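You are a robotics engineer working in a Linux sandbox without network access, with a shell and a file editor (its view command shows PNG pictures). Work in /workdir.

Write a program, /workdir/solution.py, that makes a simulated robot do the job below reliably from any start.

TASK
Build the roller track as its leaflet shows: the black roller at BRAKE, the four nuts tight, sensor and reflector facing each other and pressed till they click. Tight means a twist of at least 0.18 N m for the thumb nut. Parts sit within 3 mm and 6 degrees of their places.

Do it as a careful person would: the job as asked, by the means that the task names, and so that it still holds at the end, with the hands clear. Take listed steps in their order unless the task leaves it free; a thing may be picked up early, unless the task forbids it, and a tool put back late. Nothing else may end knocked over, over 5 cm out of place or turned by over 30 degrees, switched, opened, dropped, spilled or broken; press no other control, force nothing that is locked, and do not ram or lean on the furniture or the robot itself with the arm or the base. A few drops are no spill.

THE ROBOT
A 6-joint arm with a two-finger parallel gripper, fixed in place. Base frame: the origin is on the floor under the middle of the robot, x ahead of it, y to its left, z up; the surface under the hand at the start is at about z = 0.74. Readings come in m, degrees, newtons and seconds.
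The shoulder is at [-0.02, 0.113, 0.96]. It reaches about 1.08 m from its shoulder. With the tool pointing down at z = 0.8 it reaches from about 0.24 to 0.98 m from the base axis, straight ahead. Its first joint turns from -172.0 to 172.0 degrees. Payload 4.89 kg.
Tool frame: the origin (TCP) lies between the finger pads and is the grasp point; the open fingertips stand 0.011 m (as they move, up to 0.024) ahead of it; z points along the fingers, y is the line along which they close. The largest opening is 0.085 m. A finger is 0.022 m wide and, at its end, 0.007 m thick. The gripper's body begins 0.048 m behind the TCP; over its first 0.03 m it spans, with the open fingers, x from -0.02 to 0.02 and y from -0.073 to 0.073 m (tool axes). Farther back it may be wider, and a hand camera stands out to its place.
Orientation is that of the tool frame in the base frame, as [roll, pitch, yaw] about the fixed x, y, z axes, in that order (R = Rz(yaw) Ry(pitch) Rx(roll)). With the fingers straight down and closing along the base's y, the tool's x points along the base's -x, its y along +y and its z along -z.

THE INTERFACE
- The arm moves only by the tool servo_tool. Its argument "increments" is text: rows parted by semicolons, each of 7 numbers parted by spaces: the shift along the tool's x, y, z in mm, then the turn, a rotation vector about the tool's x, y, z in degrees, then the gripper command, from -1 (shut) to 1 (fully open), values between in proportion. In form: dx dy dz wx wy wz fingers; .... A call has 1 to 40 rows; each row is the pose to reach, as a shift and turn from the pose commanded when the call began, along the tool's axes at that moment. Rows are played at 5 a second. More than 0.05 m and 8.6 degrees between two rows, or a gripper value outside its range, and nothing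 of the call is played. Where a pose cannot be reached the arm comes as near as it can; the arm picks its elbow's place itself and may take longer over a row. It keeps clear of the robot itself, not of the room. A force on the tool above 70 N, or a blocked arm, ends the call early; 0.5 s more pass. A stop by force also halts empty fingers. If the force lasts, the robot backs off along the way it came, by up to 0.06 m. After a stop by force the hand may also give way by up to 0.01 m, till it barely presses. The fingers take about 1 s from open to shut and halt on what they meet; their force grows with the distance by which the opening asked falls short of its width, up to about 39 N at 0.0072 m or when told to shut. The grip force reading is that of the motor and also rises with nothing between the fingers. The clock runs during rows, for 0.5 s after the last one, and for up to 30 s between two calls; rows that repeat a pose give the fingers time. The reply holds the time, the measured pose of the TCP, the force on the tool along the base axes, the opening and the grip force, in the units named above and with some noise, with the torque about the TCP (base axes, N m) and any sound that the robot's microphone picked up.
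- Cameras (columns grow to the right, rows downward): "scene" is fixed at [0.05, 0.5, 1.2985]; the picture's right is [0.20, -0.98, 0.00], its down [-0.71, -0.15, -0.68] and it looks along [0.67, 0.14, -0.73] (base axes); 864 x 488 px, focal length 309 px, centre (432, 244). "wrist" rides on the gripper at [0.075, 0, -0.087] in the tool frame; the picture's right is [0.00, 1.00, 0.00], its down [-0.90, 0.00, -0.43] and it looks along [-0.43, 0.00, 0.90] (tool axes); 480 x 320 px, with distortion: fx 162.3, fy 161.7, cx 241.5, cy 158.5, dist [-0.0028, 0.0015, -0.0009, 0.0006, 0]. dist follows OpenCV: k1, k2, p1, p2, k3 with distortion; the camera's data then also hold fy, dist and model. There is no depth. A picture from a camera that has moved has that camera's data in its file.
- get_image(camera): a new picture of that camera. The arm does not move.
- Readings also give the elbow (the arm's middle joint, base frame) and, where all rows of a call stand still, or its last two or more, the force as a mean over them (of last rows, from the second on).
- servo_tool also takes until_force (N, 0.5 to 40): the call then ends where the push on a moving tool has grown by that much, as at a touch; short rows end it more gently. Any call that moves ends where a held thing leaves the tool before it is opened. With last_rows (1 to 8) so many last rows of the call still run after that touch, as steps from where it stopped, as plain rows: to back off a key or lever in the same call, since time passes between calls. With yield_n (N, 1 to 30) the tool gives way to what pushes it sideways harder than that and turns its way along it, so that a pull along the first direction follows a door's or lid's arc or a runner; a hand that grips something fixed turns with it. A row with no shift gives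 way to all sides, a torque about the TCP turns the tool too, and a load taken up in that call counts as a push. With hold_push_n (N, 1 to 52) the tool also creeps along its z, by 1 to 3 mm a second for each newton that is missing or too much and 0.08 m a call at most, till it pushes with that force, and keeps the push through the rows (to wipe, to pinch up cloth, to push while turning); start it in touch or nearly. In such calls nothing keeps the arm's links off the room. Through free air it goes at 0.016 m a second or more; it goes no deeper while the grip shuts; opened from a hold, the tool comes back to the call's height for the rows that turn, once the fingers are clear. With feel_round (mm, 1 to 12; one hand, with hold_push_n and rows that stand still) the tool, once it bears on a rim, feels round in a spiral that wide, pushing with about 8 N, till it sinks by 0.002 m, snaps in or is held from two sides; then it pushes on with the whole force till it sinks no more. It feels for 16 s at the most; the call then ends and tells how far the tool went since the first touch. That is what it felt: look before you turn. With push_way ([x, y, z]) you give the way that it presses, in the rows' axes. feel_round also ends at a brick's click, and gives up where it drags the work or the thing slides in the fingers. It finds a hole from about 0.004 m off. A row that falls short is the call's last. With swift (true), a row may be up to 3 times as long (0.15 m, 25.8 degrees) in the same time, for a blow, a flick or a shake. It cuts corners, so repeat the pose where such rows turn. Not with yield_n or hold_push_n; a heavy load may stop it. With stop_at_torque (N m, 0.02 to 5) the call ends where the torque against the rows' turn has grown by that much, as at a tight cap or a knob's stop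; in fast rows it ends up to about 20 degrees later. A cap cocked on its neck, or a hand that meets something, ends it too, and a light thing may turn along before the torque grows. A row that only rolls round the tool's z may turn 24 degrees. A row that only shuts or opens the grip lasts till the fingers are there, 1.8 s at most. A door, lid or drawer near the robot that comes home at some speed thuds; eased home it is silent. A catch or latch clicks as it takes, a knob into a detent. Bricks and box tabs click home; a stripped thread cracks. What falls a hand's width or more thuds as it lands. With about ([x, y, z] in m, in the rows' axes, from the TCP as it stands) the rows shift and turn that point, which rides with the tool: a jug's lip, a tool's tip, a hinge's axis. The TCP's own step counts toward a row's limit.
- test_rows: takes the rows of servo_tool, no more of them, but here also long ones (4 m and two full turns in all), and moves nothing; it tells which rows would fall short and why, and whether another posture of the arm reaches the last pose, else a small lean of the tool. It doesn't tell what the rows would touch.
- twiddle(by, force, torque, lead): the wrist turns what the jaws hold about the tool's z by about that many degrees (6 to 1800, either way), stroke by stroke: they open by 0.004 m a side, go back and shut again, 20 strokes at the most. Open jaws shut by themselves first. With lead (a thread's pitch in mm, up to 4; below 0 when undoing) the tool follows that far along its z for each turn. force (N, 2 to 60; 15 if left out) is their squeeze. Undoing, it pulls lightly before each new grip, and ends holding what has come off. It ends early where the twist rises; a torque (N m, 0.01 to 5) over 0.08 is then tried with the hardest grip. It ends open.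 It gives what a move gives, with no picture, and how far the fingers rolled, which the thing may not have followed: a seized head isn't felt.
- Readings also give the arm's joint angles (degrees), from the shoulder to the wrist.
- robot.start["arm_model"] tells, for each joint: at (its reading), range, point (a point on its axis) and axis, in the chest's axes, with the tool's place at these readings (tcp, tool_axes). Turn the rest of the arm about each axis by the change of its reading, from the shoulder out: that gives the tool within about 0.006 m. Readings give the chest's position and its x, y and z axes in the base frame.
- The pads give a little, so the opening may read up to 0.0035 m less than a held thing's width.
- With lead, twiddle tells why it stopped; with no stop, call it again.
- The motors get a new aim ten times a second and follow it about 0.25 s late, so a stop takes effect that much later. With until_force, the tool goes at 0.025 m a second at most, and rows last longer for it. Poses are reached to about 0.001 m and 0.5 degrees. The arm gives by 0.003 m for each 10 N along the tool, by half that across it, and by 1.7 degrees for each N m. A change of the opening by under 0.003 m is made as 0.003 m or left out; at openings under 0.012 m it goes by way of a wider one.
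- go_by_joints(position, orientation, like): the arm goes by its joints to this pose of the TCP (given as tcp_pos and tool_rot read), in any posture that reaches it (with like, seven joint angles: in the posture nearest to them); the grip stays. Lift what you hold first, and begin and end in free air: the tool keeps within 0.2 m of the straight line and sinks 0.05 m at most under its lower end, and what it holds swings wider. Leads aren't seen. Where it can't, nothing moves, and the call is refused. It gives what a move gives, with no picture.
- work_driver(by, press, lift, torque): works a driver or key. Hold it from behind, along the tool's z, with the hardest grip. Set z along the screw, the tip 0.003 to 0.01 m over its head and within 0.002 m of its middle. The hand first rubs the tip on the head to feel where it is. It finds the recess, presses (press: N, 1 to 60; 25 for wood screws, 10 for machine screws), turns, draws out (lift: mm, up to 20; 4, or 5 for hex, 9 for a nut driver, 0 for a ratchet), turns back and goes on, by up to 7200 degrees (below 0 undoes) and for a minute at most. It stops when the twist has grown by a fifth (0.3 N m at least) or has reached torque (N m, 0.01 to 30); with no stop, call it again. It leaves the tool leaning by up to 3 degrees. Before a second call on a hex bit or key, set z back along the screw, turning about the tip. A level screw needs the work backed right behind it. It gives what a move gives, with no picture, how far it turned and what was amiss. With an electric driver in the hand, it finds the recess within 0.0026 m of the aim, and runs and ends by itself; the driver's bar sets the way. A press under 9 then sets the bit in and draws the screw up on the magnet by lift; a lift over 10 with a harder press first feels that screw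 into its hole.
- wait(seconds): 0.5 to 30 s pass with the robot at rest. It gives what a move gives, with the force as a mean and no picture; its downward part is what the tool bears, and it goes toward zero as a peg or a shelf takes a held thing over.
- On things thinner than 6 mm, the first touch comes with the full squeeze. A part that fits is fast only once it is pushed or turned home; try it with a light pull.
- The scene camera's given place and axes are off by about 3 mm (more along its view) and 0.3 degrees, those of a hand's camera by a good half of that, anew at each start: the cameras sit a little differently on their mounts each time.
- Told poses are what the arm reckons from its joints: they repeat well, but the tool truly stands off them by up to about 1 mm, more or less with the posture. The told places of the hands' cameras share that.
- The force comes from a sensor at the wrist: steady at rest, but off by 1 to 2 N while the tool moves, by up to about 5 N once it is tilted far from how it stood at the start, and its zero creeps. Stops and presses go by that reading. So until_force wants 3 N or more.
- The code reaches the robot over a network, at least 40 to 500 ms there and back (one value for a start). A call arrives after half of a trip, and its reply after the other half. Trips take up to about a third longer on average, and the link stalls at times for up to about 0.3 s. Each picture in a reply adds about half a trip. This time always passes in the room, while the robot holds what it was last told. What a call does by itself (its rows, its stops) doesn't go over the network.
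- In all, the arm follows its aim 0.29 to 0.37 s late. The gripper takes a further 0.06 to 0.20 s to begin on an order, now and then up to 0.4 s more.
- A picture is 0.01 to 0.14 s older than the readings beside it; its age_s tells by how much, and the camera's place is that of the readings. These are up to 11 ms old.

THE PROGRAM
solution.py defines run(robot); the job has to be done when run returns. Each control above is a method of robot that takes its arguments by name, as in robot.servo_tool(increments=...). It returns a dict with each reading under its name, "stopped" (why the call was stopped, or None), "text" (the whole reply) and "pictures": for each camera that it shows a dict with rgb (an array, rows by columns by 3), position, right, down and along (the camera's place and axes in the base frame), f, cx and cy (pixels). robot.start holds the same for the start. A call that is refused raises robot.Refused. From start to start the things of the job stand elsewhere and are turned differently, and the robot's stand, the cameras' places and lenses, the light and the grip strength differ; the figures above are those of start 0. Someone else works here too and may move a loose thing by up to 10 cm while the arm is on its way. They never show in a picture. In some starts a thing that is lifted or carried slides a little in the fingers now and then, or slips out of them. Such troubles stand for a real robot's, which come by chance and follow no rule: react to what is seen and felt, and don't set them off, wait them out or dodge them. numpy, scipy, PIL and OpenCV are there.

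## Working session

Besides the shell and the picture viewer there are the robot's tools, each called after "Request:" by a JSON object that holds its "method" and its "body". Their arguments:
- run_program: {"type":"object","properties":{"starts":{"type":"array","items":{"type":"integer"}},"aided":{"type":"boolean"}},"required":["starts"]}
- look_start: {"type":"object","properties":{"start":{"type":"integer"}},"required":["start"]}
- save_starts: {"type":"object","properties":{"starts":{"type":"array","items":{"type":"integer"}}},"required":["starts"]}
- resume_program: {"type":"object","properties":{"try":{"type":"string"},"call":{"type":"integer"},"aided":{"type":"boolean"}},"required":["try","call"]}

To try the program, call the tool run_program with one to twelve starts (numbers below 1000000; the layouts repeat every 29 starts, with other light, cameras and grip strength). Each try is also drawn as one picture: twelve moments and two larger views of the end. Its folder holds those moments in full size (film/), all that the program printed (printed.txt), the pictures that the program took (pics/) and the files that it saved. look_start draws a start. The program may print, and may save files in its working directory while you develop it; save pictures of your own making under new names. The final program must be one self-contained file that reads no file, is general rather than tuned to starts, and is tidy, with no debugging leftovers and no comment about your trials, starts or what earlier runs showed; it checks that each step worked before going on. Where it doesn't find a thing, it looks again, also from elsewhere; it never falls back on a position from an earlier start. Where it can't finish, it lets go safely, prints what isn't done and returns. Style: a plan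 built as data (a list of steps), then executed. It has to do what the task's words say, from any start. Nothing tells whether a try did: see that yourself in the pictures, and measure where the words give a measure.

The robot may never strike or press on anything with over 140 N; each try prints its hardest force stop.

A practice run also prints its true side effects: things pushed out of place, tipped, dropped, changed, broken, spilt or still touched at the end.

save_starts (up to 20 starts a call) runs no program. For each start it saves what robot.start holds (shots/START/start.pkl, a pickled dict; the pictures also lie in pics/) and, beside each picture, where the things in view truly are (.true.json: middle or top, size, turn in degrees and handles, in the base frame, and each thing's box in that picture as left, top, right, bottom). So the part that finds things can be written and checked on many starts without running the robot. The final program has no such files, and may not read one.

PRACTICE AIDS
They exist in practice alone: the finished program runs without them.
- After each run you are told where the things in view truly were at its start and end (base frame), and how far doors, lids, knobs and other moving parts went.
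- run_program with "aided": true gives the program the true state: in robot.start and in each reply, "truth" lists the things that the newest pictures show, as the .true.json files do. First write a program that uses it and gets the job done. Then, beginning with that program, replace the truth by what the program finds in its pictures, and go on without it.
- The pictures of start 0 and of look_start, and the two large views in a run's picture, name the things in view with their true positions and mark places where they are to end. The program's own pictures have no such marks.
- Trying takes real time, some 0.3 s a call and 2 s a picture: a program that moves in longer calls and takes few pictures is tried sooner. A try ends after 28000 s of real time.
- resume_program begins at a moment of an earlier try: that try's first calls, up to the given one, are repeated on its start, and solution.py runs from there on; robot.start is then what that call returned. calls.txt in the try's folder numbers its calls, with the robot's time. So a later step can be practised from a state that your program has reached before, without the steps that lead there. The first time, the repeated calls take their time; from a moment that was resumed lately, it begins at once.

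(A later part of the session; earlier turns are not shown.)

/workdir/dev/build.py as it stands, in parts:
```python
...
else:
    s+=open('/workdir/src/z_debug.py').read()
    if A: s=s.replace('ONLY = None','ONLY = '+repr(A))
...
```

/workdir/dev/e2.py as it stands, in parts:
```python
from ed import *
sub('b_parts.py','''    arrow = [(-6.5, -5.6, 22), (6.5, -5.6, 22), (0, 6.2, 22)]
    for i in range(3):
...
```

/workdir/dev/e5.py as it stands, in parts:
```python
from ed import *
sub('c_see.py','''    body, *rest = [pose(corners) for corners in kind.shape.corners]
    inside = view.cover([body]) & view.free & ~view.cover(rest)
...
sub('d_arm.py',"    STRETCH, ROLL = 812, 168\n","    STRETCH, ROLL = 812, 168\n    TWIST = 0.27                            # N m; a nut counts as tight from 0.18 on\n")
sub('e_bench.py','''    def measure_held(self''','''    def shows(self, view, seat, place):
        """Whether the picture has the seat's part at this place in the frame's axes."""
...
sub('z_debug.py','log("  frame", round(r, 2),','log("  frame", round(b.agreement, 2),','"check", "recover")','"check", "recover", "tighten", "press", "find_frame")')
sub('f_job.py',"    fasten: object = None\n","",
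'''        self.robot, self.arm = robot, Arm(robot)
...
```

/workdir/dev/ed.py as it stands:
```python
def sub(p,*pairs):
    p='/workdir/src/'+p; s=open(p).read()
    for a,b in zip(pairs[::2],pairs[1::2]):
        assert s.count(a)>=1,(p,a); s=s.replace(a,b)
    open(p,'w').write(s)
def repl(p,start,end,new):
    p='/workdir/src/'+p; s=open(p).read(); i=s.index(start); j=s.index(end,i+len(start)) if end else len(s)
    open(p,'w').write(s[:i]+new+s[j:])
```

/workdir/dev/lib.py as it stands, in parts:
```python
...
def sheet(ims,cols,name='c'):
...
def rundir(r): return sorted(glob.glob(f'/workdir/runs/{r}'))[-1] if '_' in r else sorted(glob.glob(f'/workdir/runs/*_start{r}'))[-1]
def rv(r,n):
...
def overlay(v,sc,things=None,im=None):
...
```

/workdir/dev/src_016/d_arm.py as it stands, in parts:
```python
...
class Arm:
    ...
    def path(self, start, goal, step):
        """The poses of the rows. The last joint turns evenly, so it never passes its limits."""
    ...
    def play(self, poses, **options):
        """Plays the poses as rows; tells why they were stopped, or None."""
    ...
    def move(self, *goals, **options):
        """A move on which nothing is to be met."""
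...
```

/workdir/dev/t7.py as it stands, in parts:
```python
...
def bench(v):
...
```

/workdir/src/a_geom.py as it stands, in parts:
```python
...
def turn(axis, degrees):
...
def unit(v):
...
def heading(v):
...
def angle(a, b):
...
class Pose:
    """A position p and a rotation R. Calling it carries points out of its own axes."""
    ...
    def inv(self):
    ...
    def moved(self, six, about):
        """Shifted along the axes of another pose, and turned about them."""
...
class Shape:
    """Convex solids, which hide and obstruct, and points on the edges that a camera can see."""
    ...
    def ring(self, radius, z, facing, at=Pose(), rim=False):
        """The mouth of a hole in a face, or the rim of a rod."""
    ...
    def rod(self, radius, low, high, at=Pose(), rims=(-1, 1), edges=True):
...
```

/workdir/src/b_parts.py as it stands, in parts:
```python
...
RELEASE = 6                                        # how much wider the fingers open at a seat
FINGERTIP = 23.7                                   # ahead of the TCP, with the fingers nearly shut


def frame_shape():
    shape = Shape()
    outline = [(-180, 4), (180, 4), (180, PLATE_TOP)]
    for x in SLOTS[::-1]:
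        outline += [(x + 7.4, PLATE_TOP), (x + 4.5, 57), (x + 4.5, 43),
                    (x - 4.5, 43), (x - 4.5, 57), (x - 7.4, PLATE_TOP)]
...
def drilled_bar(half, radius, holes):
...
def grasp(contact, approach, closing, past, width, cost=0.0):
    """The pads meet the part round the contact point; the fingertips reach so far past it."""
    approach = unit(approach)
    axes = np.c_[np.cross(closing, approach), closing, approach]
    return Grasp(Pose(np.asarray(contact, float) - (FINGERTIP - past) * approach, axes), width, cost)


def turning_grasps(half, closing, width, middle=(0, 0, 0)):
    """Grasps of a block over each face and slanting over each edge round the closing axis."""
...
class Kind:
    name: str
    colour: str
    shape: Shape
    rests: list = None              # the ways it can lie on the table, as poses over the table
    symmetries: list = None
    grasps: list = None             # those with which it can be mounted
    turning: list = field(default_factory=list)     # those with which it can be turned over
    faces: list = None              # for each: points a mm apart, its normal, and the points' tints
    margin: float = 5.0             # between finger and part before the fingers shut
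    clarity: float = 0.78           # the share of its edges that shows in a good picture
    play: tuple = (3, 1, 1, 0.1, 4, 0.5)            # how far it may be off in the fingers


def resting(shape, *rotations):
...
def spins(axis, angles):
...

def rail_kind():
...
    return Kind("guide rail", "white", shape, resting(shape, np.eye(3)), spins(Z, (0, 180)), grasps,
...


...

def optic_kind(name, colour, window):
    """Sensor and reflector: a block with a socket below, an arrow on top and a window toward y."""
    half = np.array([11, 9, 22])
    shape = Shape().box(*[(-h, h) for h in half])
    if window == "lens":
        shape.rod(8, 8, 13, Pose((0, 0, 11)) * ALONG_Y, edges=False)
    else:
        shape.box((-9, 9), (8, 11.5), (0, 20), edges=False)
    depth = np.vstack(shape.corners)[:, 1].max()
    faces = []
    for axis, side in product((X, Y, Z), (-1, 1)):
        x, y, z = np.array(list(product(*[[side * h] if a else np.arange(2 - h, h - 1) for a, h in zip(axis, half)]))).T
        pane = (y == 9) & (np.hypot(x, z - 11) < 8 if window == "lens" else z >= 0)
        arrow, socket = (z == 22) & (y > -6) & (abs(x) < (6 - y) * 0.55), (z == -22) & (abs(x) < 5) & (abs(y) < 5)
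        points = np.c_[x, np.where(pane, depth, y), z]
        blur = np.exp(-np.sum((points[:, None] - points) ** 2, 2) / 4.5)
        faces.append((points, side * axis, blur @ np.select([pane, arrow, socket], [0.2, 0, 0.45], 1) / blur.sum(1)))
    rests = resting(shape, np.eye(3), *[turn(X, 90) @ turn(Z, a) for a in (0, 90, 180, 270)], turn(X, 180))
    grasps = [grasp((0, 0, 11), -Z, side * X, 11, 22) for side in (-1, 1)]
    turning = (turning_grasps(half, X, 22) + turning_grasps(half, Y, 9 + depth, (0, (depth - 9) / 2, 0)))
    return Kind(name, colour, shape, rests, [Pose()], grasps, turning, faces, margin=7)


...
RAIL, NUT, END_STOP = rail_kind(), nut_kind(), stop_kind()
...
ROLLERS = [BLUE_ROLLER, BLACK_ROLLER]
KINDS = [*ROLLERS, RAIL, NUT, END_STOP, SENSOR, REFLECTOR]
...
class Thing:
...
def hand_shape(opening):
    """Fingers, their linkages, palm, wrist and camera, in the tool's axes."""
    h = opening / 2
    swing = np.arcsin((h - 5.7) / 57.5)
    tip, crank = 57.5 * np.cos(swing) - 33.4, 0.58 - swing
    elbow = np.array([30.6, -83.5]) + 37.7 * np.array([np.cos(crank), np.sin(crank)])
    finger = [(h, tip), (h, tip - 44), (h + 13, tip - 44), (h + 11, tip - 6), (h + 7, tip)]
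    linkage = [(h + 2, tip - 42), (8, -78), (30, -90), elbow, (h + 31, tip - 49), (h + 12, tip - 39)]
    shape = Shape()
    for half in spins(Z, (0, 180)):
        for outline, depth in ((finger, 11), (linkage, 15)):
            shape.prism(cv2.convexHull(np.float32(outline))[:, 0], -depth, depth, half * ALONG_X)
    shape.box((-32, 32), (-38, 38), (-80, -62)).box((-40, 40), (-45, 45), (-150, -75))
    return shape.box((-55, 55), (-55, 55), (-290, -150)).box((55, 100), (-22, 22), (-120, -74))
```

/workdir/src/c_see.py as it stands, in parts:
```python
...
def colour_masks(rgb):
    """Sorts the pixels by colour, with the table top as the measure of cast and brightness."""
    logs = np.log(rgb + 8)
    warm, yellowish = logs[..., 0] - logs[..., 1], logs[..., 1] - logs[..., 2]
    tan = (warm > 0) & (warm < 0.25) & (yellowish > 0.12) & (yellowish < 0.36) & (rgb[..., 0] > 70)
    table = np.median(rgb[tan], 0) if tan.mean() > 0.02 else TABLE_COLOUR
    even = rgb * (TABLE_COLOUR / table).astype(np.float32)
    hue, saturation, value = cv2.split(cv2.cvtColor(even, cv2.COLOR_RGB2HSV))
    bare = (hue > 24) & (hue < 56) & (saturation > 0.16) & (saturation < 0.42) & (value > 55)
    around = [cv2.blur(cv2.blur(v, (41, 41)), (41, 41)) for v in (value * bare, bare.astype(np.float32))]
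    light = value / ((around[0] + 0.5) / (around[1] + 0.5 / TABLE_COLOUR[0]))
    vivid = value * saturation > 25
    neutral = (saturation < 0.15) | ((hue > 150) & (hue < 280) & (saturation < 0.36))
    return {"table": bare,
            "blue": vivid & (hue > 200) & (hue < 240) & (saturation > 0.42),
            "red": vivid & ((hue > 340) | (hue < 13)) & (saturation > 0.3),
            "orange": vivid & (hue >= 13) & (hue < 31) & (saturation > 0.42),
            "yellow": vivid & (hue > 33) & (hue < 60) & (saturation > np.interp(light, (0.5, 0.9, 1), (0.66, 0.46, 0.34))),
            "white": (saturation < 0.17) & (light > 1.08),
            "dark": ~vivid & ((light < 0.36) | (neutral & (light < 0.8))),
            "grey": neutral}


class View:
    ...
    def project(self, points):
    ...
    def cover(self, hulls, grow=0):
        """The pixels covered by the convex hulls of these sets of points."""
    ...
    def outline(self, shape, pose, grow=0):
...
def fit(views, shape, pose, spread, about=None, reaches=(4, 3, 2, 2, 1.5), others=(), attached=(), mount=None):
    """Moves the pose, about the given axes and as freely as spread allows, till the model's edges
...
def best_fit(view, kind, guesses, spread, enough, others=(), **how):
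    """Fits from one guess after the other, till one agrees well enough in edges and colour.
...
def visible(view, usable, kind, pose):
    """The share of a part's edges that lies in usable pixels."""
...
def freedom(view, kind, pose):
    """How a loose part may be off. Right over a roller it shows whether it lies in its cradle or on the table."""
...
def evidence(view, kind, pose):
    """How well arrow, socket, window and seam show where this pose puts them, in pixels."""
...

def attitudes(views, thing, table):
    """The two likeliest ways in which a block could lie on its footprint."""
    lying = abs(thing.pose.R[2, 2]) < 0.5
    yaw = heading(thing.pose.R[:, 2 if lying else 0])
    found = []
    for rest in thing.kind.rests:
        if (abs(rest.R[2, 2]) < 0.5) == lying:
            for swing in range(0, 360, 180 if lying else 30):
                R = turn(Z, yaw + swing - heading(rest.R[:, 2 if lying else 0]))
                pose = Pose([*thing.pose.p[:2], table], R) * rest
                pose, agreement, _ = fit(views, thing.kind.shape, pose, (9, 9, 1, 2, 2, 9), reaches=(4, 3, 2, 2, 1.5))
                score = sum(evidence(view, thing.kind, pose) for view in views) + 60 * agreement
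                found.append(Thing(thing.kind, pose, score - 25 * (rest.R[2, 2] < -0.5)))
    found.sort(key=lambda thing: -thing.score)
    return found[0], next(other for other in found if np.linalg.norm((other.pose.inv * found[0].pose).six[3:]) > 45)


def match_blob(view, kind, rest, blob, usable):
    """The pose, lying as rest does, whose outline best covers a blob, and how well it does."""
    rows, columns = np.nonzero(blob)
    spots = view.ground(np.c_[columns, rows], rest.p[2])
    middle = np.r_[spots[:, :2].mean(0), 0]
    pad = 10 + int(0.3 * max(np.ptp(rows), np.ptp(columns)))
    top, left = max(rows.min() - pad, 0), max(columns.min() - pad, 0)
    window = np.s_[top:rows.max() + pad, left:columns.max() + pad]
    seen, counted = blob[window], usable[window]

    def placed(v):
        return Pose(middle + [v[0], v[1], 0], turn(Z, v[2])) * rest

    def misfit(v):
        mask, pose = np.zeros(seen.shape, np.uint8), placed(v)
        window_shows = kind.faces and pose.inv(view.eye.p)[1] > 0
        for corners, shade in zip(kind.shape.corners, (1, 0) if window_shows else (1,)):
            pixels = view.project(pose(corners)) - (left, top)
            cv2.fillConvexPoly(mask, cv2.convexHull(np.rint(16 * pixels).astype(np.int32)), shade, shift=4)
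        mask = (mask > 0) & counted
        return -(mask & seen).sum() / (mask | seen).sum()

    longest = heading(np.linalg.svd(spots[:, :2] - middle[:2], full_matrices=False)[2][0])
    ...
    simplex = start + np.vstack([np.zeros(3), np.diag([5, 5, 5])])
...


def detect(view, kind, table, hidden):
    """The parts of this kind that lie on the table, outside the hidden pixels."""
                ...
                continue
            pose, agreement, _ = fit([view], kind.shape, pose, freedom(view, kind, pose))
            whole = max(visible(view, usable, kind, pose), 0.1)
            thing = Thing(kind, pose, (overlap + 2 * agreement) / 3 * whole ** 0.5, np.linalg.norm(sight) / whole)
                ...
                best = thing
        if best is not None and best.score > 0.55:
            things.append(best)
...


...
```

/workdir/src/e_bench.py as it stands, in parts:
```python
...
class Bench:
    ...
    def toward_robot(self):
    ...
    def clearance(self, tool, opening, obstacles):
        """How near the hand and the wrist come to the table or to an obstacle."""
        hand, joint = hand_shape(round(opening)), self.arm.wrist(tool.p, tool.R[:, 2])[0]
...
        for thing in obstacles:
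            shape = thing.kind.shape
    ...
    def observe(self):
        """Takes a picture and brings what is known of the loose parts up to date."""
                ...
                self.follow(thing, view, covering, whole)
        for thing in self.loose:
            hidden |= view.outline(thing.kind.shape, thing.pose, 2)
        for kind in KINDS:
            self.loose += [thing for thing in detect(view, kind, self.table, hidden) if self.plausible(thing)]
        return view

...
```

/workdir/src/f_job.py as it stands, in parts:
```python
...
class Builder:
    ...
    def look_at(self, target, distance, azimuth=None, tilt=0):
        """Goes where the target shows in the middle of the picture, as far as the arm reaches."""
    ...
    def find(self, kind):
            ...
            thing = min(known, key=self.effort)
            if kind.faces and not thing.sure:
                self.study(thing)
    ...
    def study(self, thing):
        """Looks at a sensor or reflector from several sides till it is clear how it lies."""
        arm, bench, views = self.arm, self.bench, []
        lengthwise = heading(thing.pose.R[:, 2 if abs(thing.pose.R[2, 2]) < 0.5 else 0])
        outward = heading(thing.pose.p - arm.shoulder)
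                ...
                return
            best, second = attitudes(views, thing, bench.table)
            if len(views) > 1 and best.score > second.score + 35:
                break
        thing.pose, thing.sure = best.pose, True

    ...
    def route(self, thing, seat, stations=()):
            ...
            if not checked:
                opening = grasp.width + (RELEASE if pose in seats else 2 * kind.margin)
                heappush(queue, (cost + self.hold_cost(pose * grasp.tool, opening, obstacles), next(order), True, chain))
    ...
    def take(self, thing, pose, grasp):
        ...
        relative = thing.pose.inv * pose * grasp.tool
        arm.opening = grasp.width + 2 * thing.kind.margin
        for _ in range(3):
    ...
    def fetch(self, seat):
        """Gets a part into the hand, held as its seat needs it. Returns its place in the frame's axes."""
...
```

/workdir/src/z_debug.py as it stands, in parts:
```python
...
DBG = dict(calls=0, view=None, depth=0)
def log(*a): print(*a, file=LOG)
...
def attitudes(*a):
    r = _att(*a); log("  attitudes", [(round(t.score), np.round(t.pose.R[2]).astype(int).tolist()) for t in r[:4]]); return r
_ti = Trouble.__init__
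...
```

View /workdir/dev/c.png

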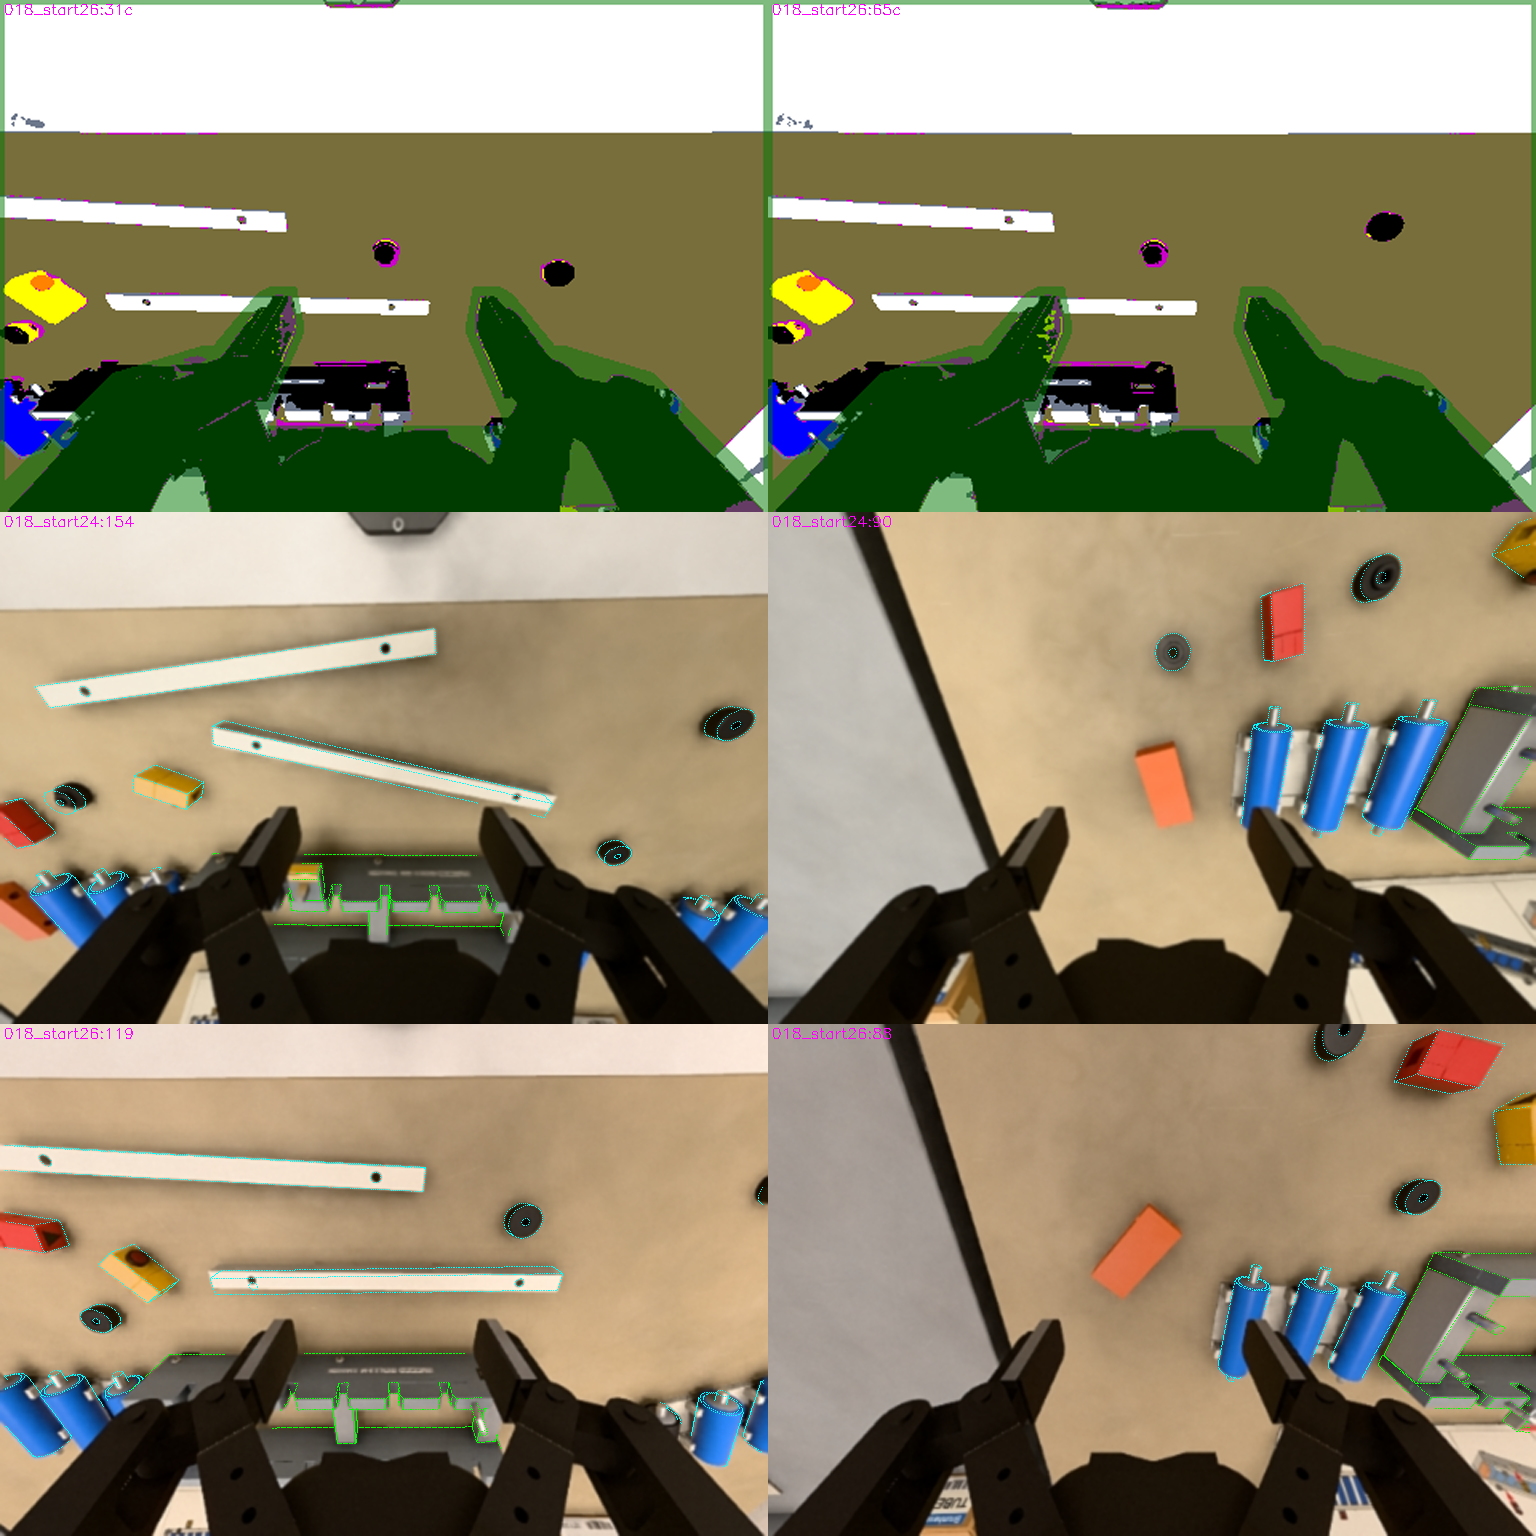

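```bash
cd /workdir/dev; python3 - <<'E'
from ed import *
sub('b_parts.py','''FINGERTIP = 23.7                                   # ahead of the TCP, with the fingers nearly shut

''','''FINGERTIP = 23.7                                   # ahead of the TCP, with the fingers nearly shut


def fingertip(opening):
    """How far ahead of the TCP the fingertips stand; they swing back as they open."""
    return np.sqrt(57.5 ** 2 - (opening / 2 - 5.7) ** 2) - 33.6

''','(FINGERTIP - past) * approach','(fingertip(width) - past) * approach',
'''    swing = np.arcsin((h - 5.7) / 57.5)
    tip, crank = 57.5 * np.cos(swing) - 33.4, 0.58 - swing
''','''    tip, crank = fingertip(opening), 0.58 - np.arcsin((h - 5.7) / 57.5)
''')
repl('b_parts.py','def rail_kind():','def optic_kind','''HALF_TURNS = [a * b for a in spins(Z, (0, 180)) for b in spins(Y, (0, 180))]


def rail_kind():
    shape = drilled_bar((150, 8, 8), 3.65, [(-115, 0), (115, 0)])
    grasps = [grasp((x, 0, 0), -Z, -Y, 5, 16, cost) for x, cost in ((26, 0), (40, 6), (55, 14))]
    return Kind("guide rail", "white", shape, resting(shape, np.eye(3), turn(X, 90)), HALF_TURNS, grasps, clarity=0.95)


def nut_kind():
    shape = Shape().rod(12.9, -2, 7.2).rod(7, -7.4, -1, rims=(-1,)).ring(3, 7.2, 1).ring(3, -7.4, -1)
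    grasps = [grasp((0, 0, 2.5), turn(Y, lean) @ -Z, Y, 6.5 - abs(lean) / 8, 26) for lean in (0, 10, -10, 20, -20)]
    for side, slant in product((-1, 1), (35, 45, 55, 125)):
        # The fingertips' corners keep just off the table, whether the nut lies flat or stands on its rim.
        approach = turn(Y, side * slant) @ -Z
        tip = np.sign(approach) * ((10.5, 0, 4.9) - 11 * np.abs(approach[::-1]))
        grasps.append(grasp(tip, approach, Y, 0, 26))
    rests = resting(shape, *[turn(Y, a) for a in (0, 180, 90, -90)])
    return Kind("thumb nut", "dark", shape, rests, spins(Z, range(0, 360, 15)), grasps[:1], grasps[1:],
                clarity=0.55, play=(2, 0.5, 0.6, 0, 0, 0))


def stop_kind():
    half = np.array([9, 40, 18])
    shape = drilled_bar(half, 4.4, [(0, -25), (0, 25)])
    grasps = [grasp((0, 0, 6), turn(X, lean) @ -Z, X, 8, 18) for lean in (0, -10, -20, 10, 20)]
    return Kind("end stop", "orange", shape, resting(shape, np.eye(3), turn(Y, 90)), HALF_TURNS, grasps,
                turning_grasps(half, Y, 80))


''')
sub('b_parts.py','faces: list = None              #','faces: list = ()                #')
sub('c_see.py','~vivid & ((light < 0.36) | (neutral & (light < 0.8))),','~vivid & (light < np.where(neutral, 0.8, np.interp(saturation, (0.15, 0.3), (0.75, 0.42)))),',
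'''            pose, agreement, _ = fit([view], kind.shape, pose, freedom(view, kind, pose))
''','''            guesses = [pose + shift * unit(sight * (1, 1, 0)) for shift in (0, -4, -8, 4)]
            pose, agreement = best_fit(view, kind, guesses, freedom(view, kind, pose), 0.85)
''')
repl('c_see.py','def attitudes(','def match_blob','''def attitudes(views, thing, middle):
    """The two likeliest ways in which a part could lie at this spot of the table."""
    kind, found = thing.kind, []
    yaw = heading(thing.pose.R[:, 0 if abs(thing.pose.R[2, 0]) < 0.5 else 1])
    for rest, swing in product(kind.rests, range(0, 360, 30)):
        pose = Pose(middle, turn(Z, yaw + swing)) * rest
        pose, agreement, _ = fit(views, kind.shape, pose, (9, 9, 1, 2, 2, 9), reaches=(5, 3, 2, 2, 1.5))
        marks = sum(evidence(view, kind, pose) for view in views) if kind.faces else 0
        found.append(Thing(kind, pose, marks + 200 * agreement - 20 * (rest.R[2, 2] < -0.5)))
    best, *others = sorted(found, key=lambda other: -other.score)
    same = [best.pose * symmetry for symmetry in kind.symmetries]
    return best, next(other for other in others if all(np.trace(pose.R.T @ other.pose.R) < 2.4 for pose in same))


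''')
sub('e_bench.py','''        least = min(tool(hand.skeleton)[:, 2].min() - self.table + 1.5, joint[:, 2].min() - self.table - 65)
''','''        if tool(hand.skeleton)[:, 2].min() < self.table + 1.8:
            return 0.0
        least = joint[:, 2].min() - self.table - 65
''','''"""How near the hand and the wrist come to the table or to an obstacle."""''','''"""How near the hand and the wrist come to an obstacle; the fingertips may all but touch the table."""''')
sub('f_job.py','if kind.faces and not thing.sure:','if len(kind.rests) > 1 and not thing.sure:',
'"""Looks at a sensor or reflector from several sides till it is clear how it lies."""','"""Looks at a part from several sides till it is clear how it lies."""',
'arm, bench, views = self.arm, self.bench, []\n        lengthwise','arm, bench, views, spots = self.arm, self.bench, [], []\n        lengthwise',
'''            best, second = attitudes(views, thing, bench.table)
            if len(views) > 1 and best.score > second.score + 35:
                break
''','''            spots.append([*thing.pose.p[:2], bench.table])
            if len(views) > 1:
                best, second = attitudes(views, thing, np.mean(spots, 0))
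                if best.score > second.score + 35:
                    break
''','opening = grasp.width + (RELEASE if pose in seats else 2 * kind.margin)','opening = min(grasp.width + (RELEASE if pose in seats else 2 * kind.margin), 85)',
'arm.opening = grasp.width + 2 * thing.kind.margin','arm.opening = min(grasp.width + 2 * thing.kind.margin, 85)')
E
cat t10.py; cat > t26.py <<'E'
# detection regression: fresh detection in all empty-handed views, against the truth
from lib import *
import collections
from multiprocessing import Pool
KEY={'blue roller':'blue roller','black roller':'black','guide rail':'rail','thumb nut':'nut','end stop':'stop','sensor':'sensor','reflector':'reflector'}
def one(a):
    r,n=a; v=rv(r,n)
    if v.held or not v.truth or not v.things or len(v.truth)<8: return []
    F=v.things[0]; cov=[F]+[t for t in v.things[1:] if t.pose.p[2]>v.table+40]
    hidden=v.cover([t.pose(c) for t in cov for c in t.kind.shape.corners],2); out=[]
    for k in KINDS:
        t0=time.process_time(); D=detect(v,k,v.table,hidden); dt=time.process_time()-t0
        T=[x for x in v.truth if KEY[k.name] in x['name'] and x['centre'][2]*1000<v.table+30]
        known=[t.pose.p for t in v.things if t.kind is k]
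        for x in T:
            c=1000*np.array(x['centre']); d=np.linalg.norm(c-v.eye.p)
            if angle(c-v.eye.p,-Z)>55 or visible(v,v.free&~hidden,k,Pose(c,turn(Z,x['yaw'])))<.9: continue
            m=min(D,key=lambda t:np.linalg.norm(t.pose.p-c),default=None)
            e=np.linalg.norm((m.pose.p-c)[:2]) if m else 99
            ok=m is not None and (k in ROLLERS or abs(abs(angle(m.pose.R[:,2],Z)-90)-abs(x['tilt']-90))<30)
            out.append((k.name,'hit' if e<5 and ok else 'class' if e<15 and not ok else 'off' if e<40 else 'miss',f'{r[1:3]}{r[9:]}#{n}',e,dt))
        for t in D:
            if min([np.linalg.norm(t.pose.p-p) for p in known+[1000*np.array(x['centre']) for x in T]],default=99)>40: out.append((k.name,'false',f'{r[1:3]}{r[9:]}#{n}',t.score,dt))
    return out
if __name__=='__main__':
    J=[(os.path.basename(r),int(f[-7:-4])) for a in sys.argv[2:] for r in sorted(glob.glob('/workdir/runs/'+a+'*')) for f in sorted(glob.glob(r+'/v*.pkl'))][::int(sys.argv[1])]
    R=sum(Pool(2).map(one,J),[])
    for k in KINDS:
        A=[o for o in R if o[0]==k.name]; C=collections.Counter(o[1] for o in A)
        print(k.name,dict(C),'err',np.round(np.percentile([o[3] for o in A if o[1]=='hit'] or [0],[50,90]),1),'dt',round(np.mean([o[4] for o in A]),2))
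        for c in ('class','off','miss','false'):
            if C[c]: print('    ',c,*[o[2] for o in A if o[1]==c][:9])
E
time python3 t26.py 2 016 018
```

```text
from lib import *
import re
for r in sys.argv[1:]:
    L=open(rundir(r)+'/log.txt').read().split('\n'); groups=[]
    for i,l in enumerate(L):
        if l.startswith(' study'): groups.append([])
        if l.startswith('  attitudes'): groups[-1].append(int([x for x in L[i-3:i] if 'picture' in x][-1].split()[0][1:]))
    for g in groups:
        if not g: continue
        vs=[rv(r,n) for n in g]; c=vs[0].ground([vs[0].centre],vs[0].table+10)[0]
        t=min([t for t in vs[0].things if t.kind.faces],key=lambda t:np.linalg.norm(t.pose.p-c))
        t0=time.time(); D=detect(vs[0],t.kind,vs[0].table,np.zeros_like(vs[0].free)); dt=time.time()-t0
        if not D: print(g,'none'); continue
        d=D[0]; out=f'{g[0]} {t.kind.name[:3]} det {d.score:.2f} {np.round(d.pose.R[2]).astype(int)} {np.linalg.norm(d.pose.p-t.pose.p):.0f}mm {dt:.1f}s'
        for k in range(1,min(len(g),2)+1): out+=' | '+' '.join(f'{round(x.score)}{np.round(x.pose.R[2]).astype(int)}'.replace(' ','') for x in attitudes(vs[:k],d,vs[0].table)[:3])
        print(out)
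blue roller {'hit': 136, 'off': 17, 'false': 4, 'miss': 2} err [1.3 3.5] dt 0.11
     off 1618#6 1618#6 1620#4 1620#4 1620#4 1620#12 1620#16 1620#16 1620#20
     miss 1618#124 1824#4
     false 1618#6 1619#6 1621#6 1623#6
black roller {'hit': 16, 'false': 4, 'off': 3} err [1.6 2.6] dt 0.05
     off 1620#4 1620#16 1826#4
     false 1619#259 1620#248 1620#297 1623#131
guide rail {'hit': 38, 'class': 33, 'off': 7, 'false': 3} err [1.3 3.1] dt 0.19
     class 1618#6 1618#124 1619#6 1620#4 1620#4 1620#12 1620#16 1621#6 1621#6
     off 1619#148 1619#168 1620#170 1621#145 1621#165 1622#169 1623#10
     false 1620#372 1623#14 1825#8
thumb nut {'hit': 156, 'class': 11, 'false': 41, 'off': 9} err [1.2 3.6] dt 0.31
     class 1618#6 1618#6 1618#18 1622#6 1622#6 1622#18 1623#18 1623#160 1824#4
     off 1618#124 1619#18 1623#57 1824#33 1825#4 1826#12 1826#92 1826#104 1826#130
     false 1618#6 1618#6 1618#18 1618#124 1618#408 1619#6 1619#18 1619#247 1619#259
end stop {'off': 1, 'hit': 39} err [1.6 3.6] dt 0.04
     off 1618#6
sensor {'off': 2, 'hit': 66, 'false': 3, 'class': 1} err [1.9 3.2] dt 0.14
     class 1622#450
     off 1618#6 1622#10
     false 1619#247 1826#4 1826#96
reflector {'false': 12, 'hit': 5, 'off': 1} err [0.7 1. ] dt 0.12
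     off 1618#362
     false 1618#6 1619#6 1619#10 1620#4 1621#6 1621#10 1622#6 1622#10 1623#6
real	0m53.540s
user	1m43.398s
sys	0m0.239s
```

```bash
cd /workdir/dev; python3 - <<'E'
from ed import *
sub('b_parts.py','resting(shape, np.eye(3), turn(X, 90)), HALF_TURNS, grasps, clarity=0.95)','resting(shape, np.eye(3)), spins(Z, (0, 180)), grasps, clarity=0.95)',
'HALF_TURNS = [a * b for a in spins(Z, (0, 180)) for b in spins(Y, (0, 180))]\n\n\n','',
'''    return Kind("end stop", "orange", shape, resting(shape, np.eye(3), turn(Y, 90)), HALF_TURNS, grasps,
''','''    symmetries = [a * b for a in spins(Z, (0, 180)) for b in spins(Y, (0, 180))]
    return Kind("end stop", "orange", shape, resting(shape, np.eye(3), turn(Y, 90)), symmetries, grasps,
''')
s=open('t26.py').read()
s=s.replace("""for f in sorted(glob.glob(r+'/v*.pkl'))]""","""for f in obs(r)]""").replace("int(f[-7:-4])","f").replace("def one(a):","""import re
def obs(r): return [int(n) for n in re.findall(r'#(\\d+) picture\\n  observe',open(r+'/log.txt').read())]
def one(a):""")
s=s.replace("known=[t.pose.p for t in v.things if t.kind is k]","known=[t.pose.p for t in v.things+rv(r,obs(rundir(r))[3]).things if t.kind is k]")
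s=s.replace("        for t in D:\n","        for t in D:\n            x,y,_=F.pose.inv(t.pose.p); y*=np.sign(F.pose.R[:,1]@F.pose.p)\n            if y>(130 if abs(x)<215 else 260) or np.hypot(*t.pose.p[:2])>1200: continue\n")
open('t26.py','w').write(s)
E
time python3 t26.py 1 016 018
```

```text
blue roller {'hit': 167, 'off': 10} err [1.2 3.1] dt 0.09
     off 1618#20 1618#20 1619#16 1619#16 1620#16 1620#16 1620#20 1621#16 1623#16
black roller {'off': 3, 'hit': 21, 'false': 1} err [1.6 4.1] dt 0.04
     off 1618#16 1620#16 1621#16
     false 1618#364
guide rail {'hit': 82, 'off': 12, 'false': 1} err [0.9 2.1] dt 0.1
     off 1618#161 1618#179 1619#148 1619#168 1620#172 1621#145 1621#165 1622#147 1622#169
     false 1623#16
thumb nut {'hit': 170, 'class': 12, 'off': 10, 'false': 21} err [0.9 2. ] dt 0.28
     class 1618#18 1620#18 1620#18 1622#18 1623#18 1623#20 1623#160 1824#18 1825#18
     off 1619#18 1619#20 1824#33 1824#44 1825#18 1826#18 1826#31 1826#92 1826#104
     false 1620#331 1621#18 1621#18 1621#20 1622#16 1622#20 1623#59 1623#61 1824#22
end stop {'hit': 43} err [1.2 1.9] dt 0.04
sensor {'hit': 89, 'class': 1} err [1.9 3.2] dt 0.14
     class 1622#450
reflector {'hit': 8, 'off': 1} err [0.5 1. ] dt 0.13
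     off 1618#362
real	1m2.385s
user	1m50.093s
sys	0m0.334s
```

```bash
cd /workdir/dev; cat > t27.py <<'E'
# fresh detections drawn
from lib import *
ims=[]
for a in sys.argv[1:]:
    r,n=a.split(':'); v=rv(r,int(n)); F=v.things[0]; cov=[F]+[t for t in v.things[1:] if t.pose.p[2]>v.table+40]
    hidden=v.cover([t.pose(c) for t in cov for c in t.kind.shape.corners],2)
    D=[t for k in KINDS for t in detect(v,k,v.table,hidden)]
    im=overlay(v,1.6,D)
    for t in D:
        if t.kind.colour in('dark','white'):
            p=(v.project(t.pose.p)*1.6).astype(int); cv2.putText(im,f'{t.score:.2f} {t.dbg[0]:.1f} z{t.pose.R[2,2]:.0f}',(int(p[0])-30,int(p[1])-12),0,.4,(255,0,255),1)
    cv2.putText(im,a,(3,14),0,.5,(255,0,255),1); ims.append(im)
sheet(ims,2)
E
rm -f c.png; python3 t27.py 016_start20:331 016_start21:18 016_start23:59 018_start24:22 016_start19:148 016_start18:364
```

```text
(no output)
```

View /workdir/dev/c.png

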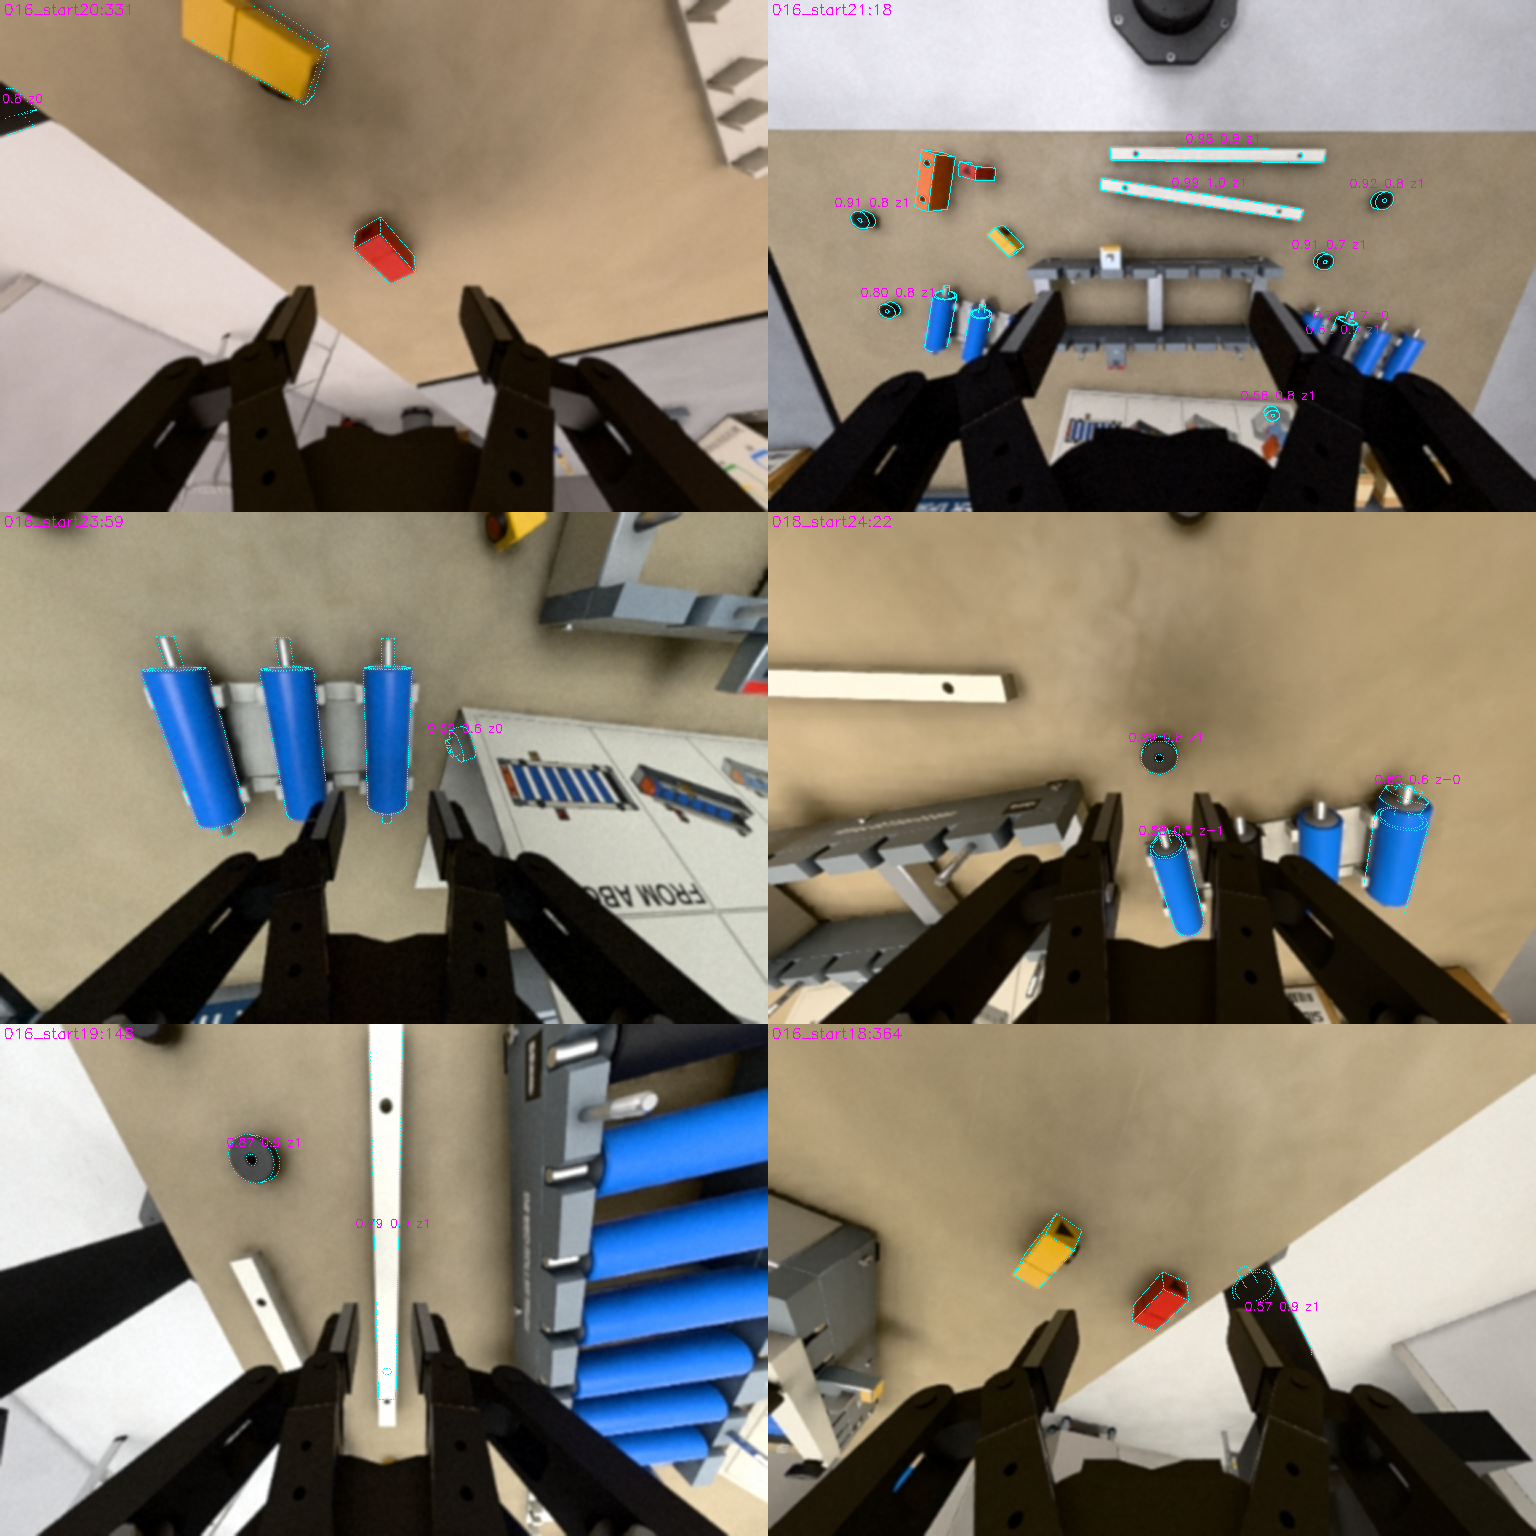

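```bash
cd /workdir/dev; python3 - <<'E'
from ed import *
sub('c_see.py','if best is not None and best.score > 0.55:','if best is not None and best.score > (0.72 if kind.colour == "dark" else 0.55):')
sub('e_bench.py','''        for thing in self.loose:
            hidden |= view.outline(thing.kind.shape, thing.pose, 2)
        for kind in KINDS:
''','''        for kind in KINDS:
            hidden |= view.cover([thing.pose(c) for thing in self.loose for c in thing.kind.shape.corners], 2)
''')
sub('z_debug.py','[(round(t.score), np.round(t.pose.R[2]).astype(int).tolist()) for t in r[:4]]','[(round(t.score), np.round(t.pose.R[2]).astype(int).tolist()) for t in r[:4]]')
E
cat > h_drop.py <<'E'
# fetch a part, drop it, and fetch it again
def drop_test(self, kind):
    arm, bench = self.arm, self.bench
    seat = [s[2] for s in _plan0() if len(s) > 2 and s[2].kind is kind][0]
    self.fetch(seat); p = arm.pose.p.copy(); p[2] = bench.table
    log("FETCHED", kind.name, DBG["calls"])
    arm.move(arm.pose.moved((0, 0, 0, 0, 5, 0), arm.pose * Pose(15 * Z)))
    arm.opening = arm.width + 4
    arm.play([arm.pose + 6 * i * Z for i in range(1, 5)]); bench.held = None
    arm.opening = 85
    self.look_at(p, 300, bench.toward_robot()); bench.observe()
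    key = kind.name.split()[-1]
    log("DROP", 0, kind.name, DBG["calls"], [(np.round(1000 * np.array(x["centre"]) - p), x["tilt"]) for x in DBG["truth"] if key in x["name"] and np.linalg.norm(1000 * np.array(x["centre"]) - p) < 120])
    for t in bench.loose:
        if t.kind is kind and np.linalg.norm(t.pose.p - p) < 120: t.score = 3
_plan0 = plan
def plan(): return _plan0()[:3] + [("drop", drop_test, k) for k in [NUT] * 5 + [END_STOP] * 4]
E
python3 build.py @drop
```

```text
1520 lines
```

Request:
{"method": "run_program", "body": {"starts": [24,26], "aided": true}}

```text
start 24: the program ran to its end; ended at 658 s after 285 calls; force stops 0; side effects: none; picture: runs/019_start24/film.png
truly, at the start (base frame, m): track frame middle [0.588, 0.516, 0.784], turned -46.0 degrees; black brake roller middle [0.413, 0.763, 0.761], turned -43.0 degrees; blue roller middle [0.325, 0.846, 0.761], turned -43.0 degrees; blue roller middle [0.369, 0.805, 0.761], turned -43.0 degrees; blue roller middle [0.456, 0.722, 0.761], turned -43.0 degrees; blue roller middle [0.751, 0.355, 0.761], turned -44.0 degrees; blue roller middle [0.794, 0.314, 0.761], turned -44.0 degrees; blue roller middle [0.837, 0.272, 0.761], turned -44.0 degrees; guide rail middle [0.477, 0.262, 0.748], turned -39.0 degrees; guide rail middle [0.455, 0.403, 0.748], turned -58.0 degrees; end stop middle [0.896, 0.196, 0.758], turned 148.0 degrees; thumb nut middle [0.235, 0.573, 0.747], turned -96.0 degrees; thumb nut middle [0.687, 0.139, 0.747], turned 60.0 degrees; thumb nut middle [0.362, 0.64, 0.747], turned 125.0 degrees; thumb nut middle [0.787, 0.081, 0.747], turned 70.0 degrees; light sensor middle [0.61, 0.273, 0.751], turned 93.0 degrees
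truly, at the end (base frame, m): 
The roller track is built.

start 26: the program ran to its end; ended at 486 s after 215 calls; force stops 0; side effects: none; picture: runs/019_start26/film.png
truly, at the start (base frame, m): track frame middle [0.652, 0.528, 0.784], turned -45.0 degrees; black brake roller middle [0.429, 0.834, 0.761], turned -24.0 degrees; blue roller middle [0.32, 0.883, 0.761], turned -24.0 degrees; blue roller middle [0.374, 0.858, 0.761], turned -24.0 degrees; blue roller middle [0.483, 0.809, 0.761], turned -24.0 degrees; blue roller middle [0.82, 0.373, 0.761], turned -47.0 degrees; blue roller middle [0.861, 0.329, 0.761], turned -47.0 degrees; blue roller middle [0.901, 0.285, 0.761], turned -47.0 degrees; guide rail middle [0.529, 0.3, 0.748], turned -48.0 degrees; guide rail middle [0.507, 0.45, 0.748], turned -46.0 degrees; end stop middle [0.967, 0.175, 0.758], turned -106.0 degrees; thumb nut middle [0.297, 0.617, 0.747], turned 27.0 degrees; thumb nut middle [0.721, 0.15, 0.747], turned 42.0 degrees; thumb nut middle [0.395, 0.492, 0.747], turned -160.0 degrees; thumb nut middle [0.726, 0.289, 0.747], turned 26.0 degrees; light sensor middle [0.65, 0.296, 0.751], turned -117.0 degrees
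truly, at the end (base frame, m): 
The roller track is built.
```

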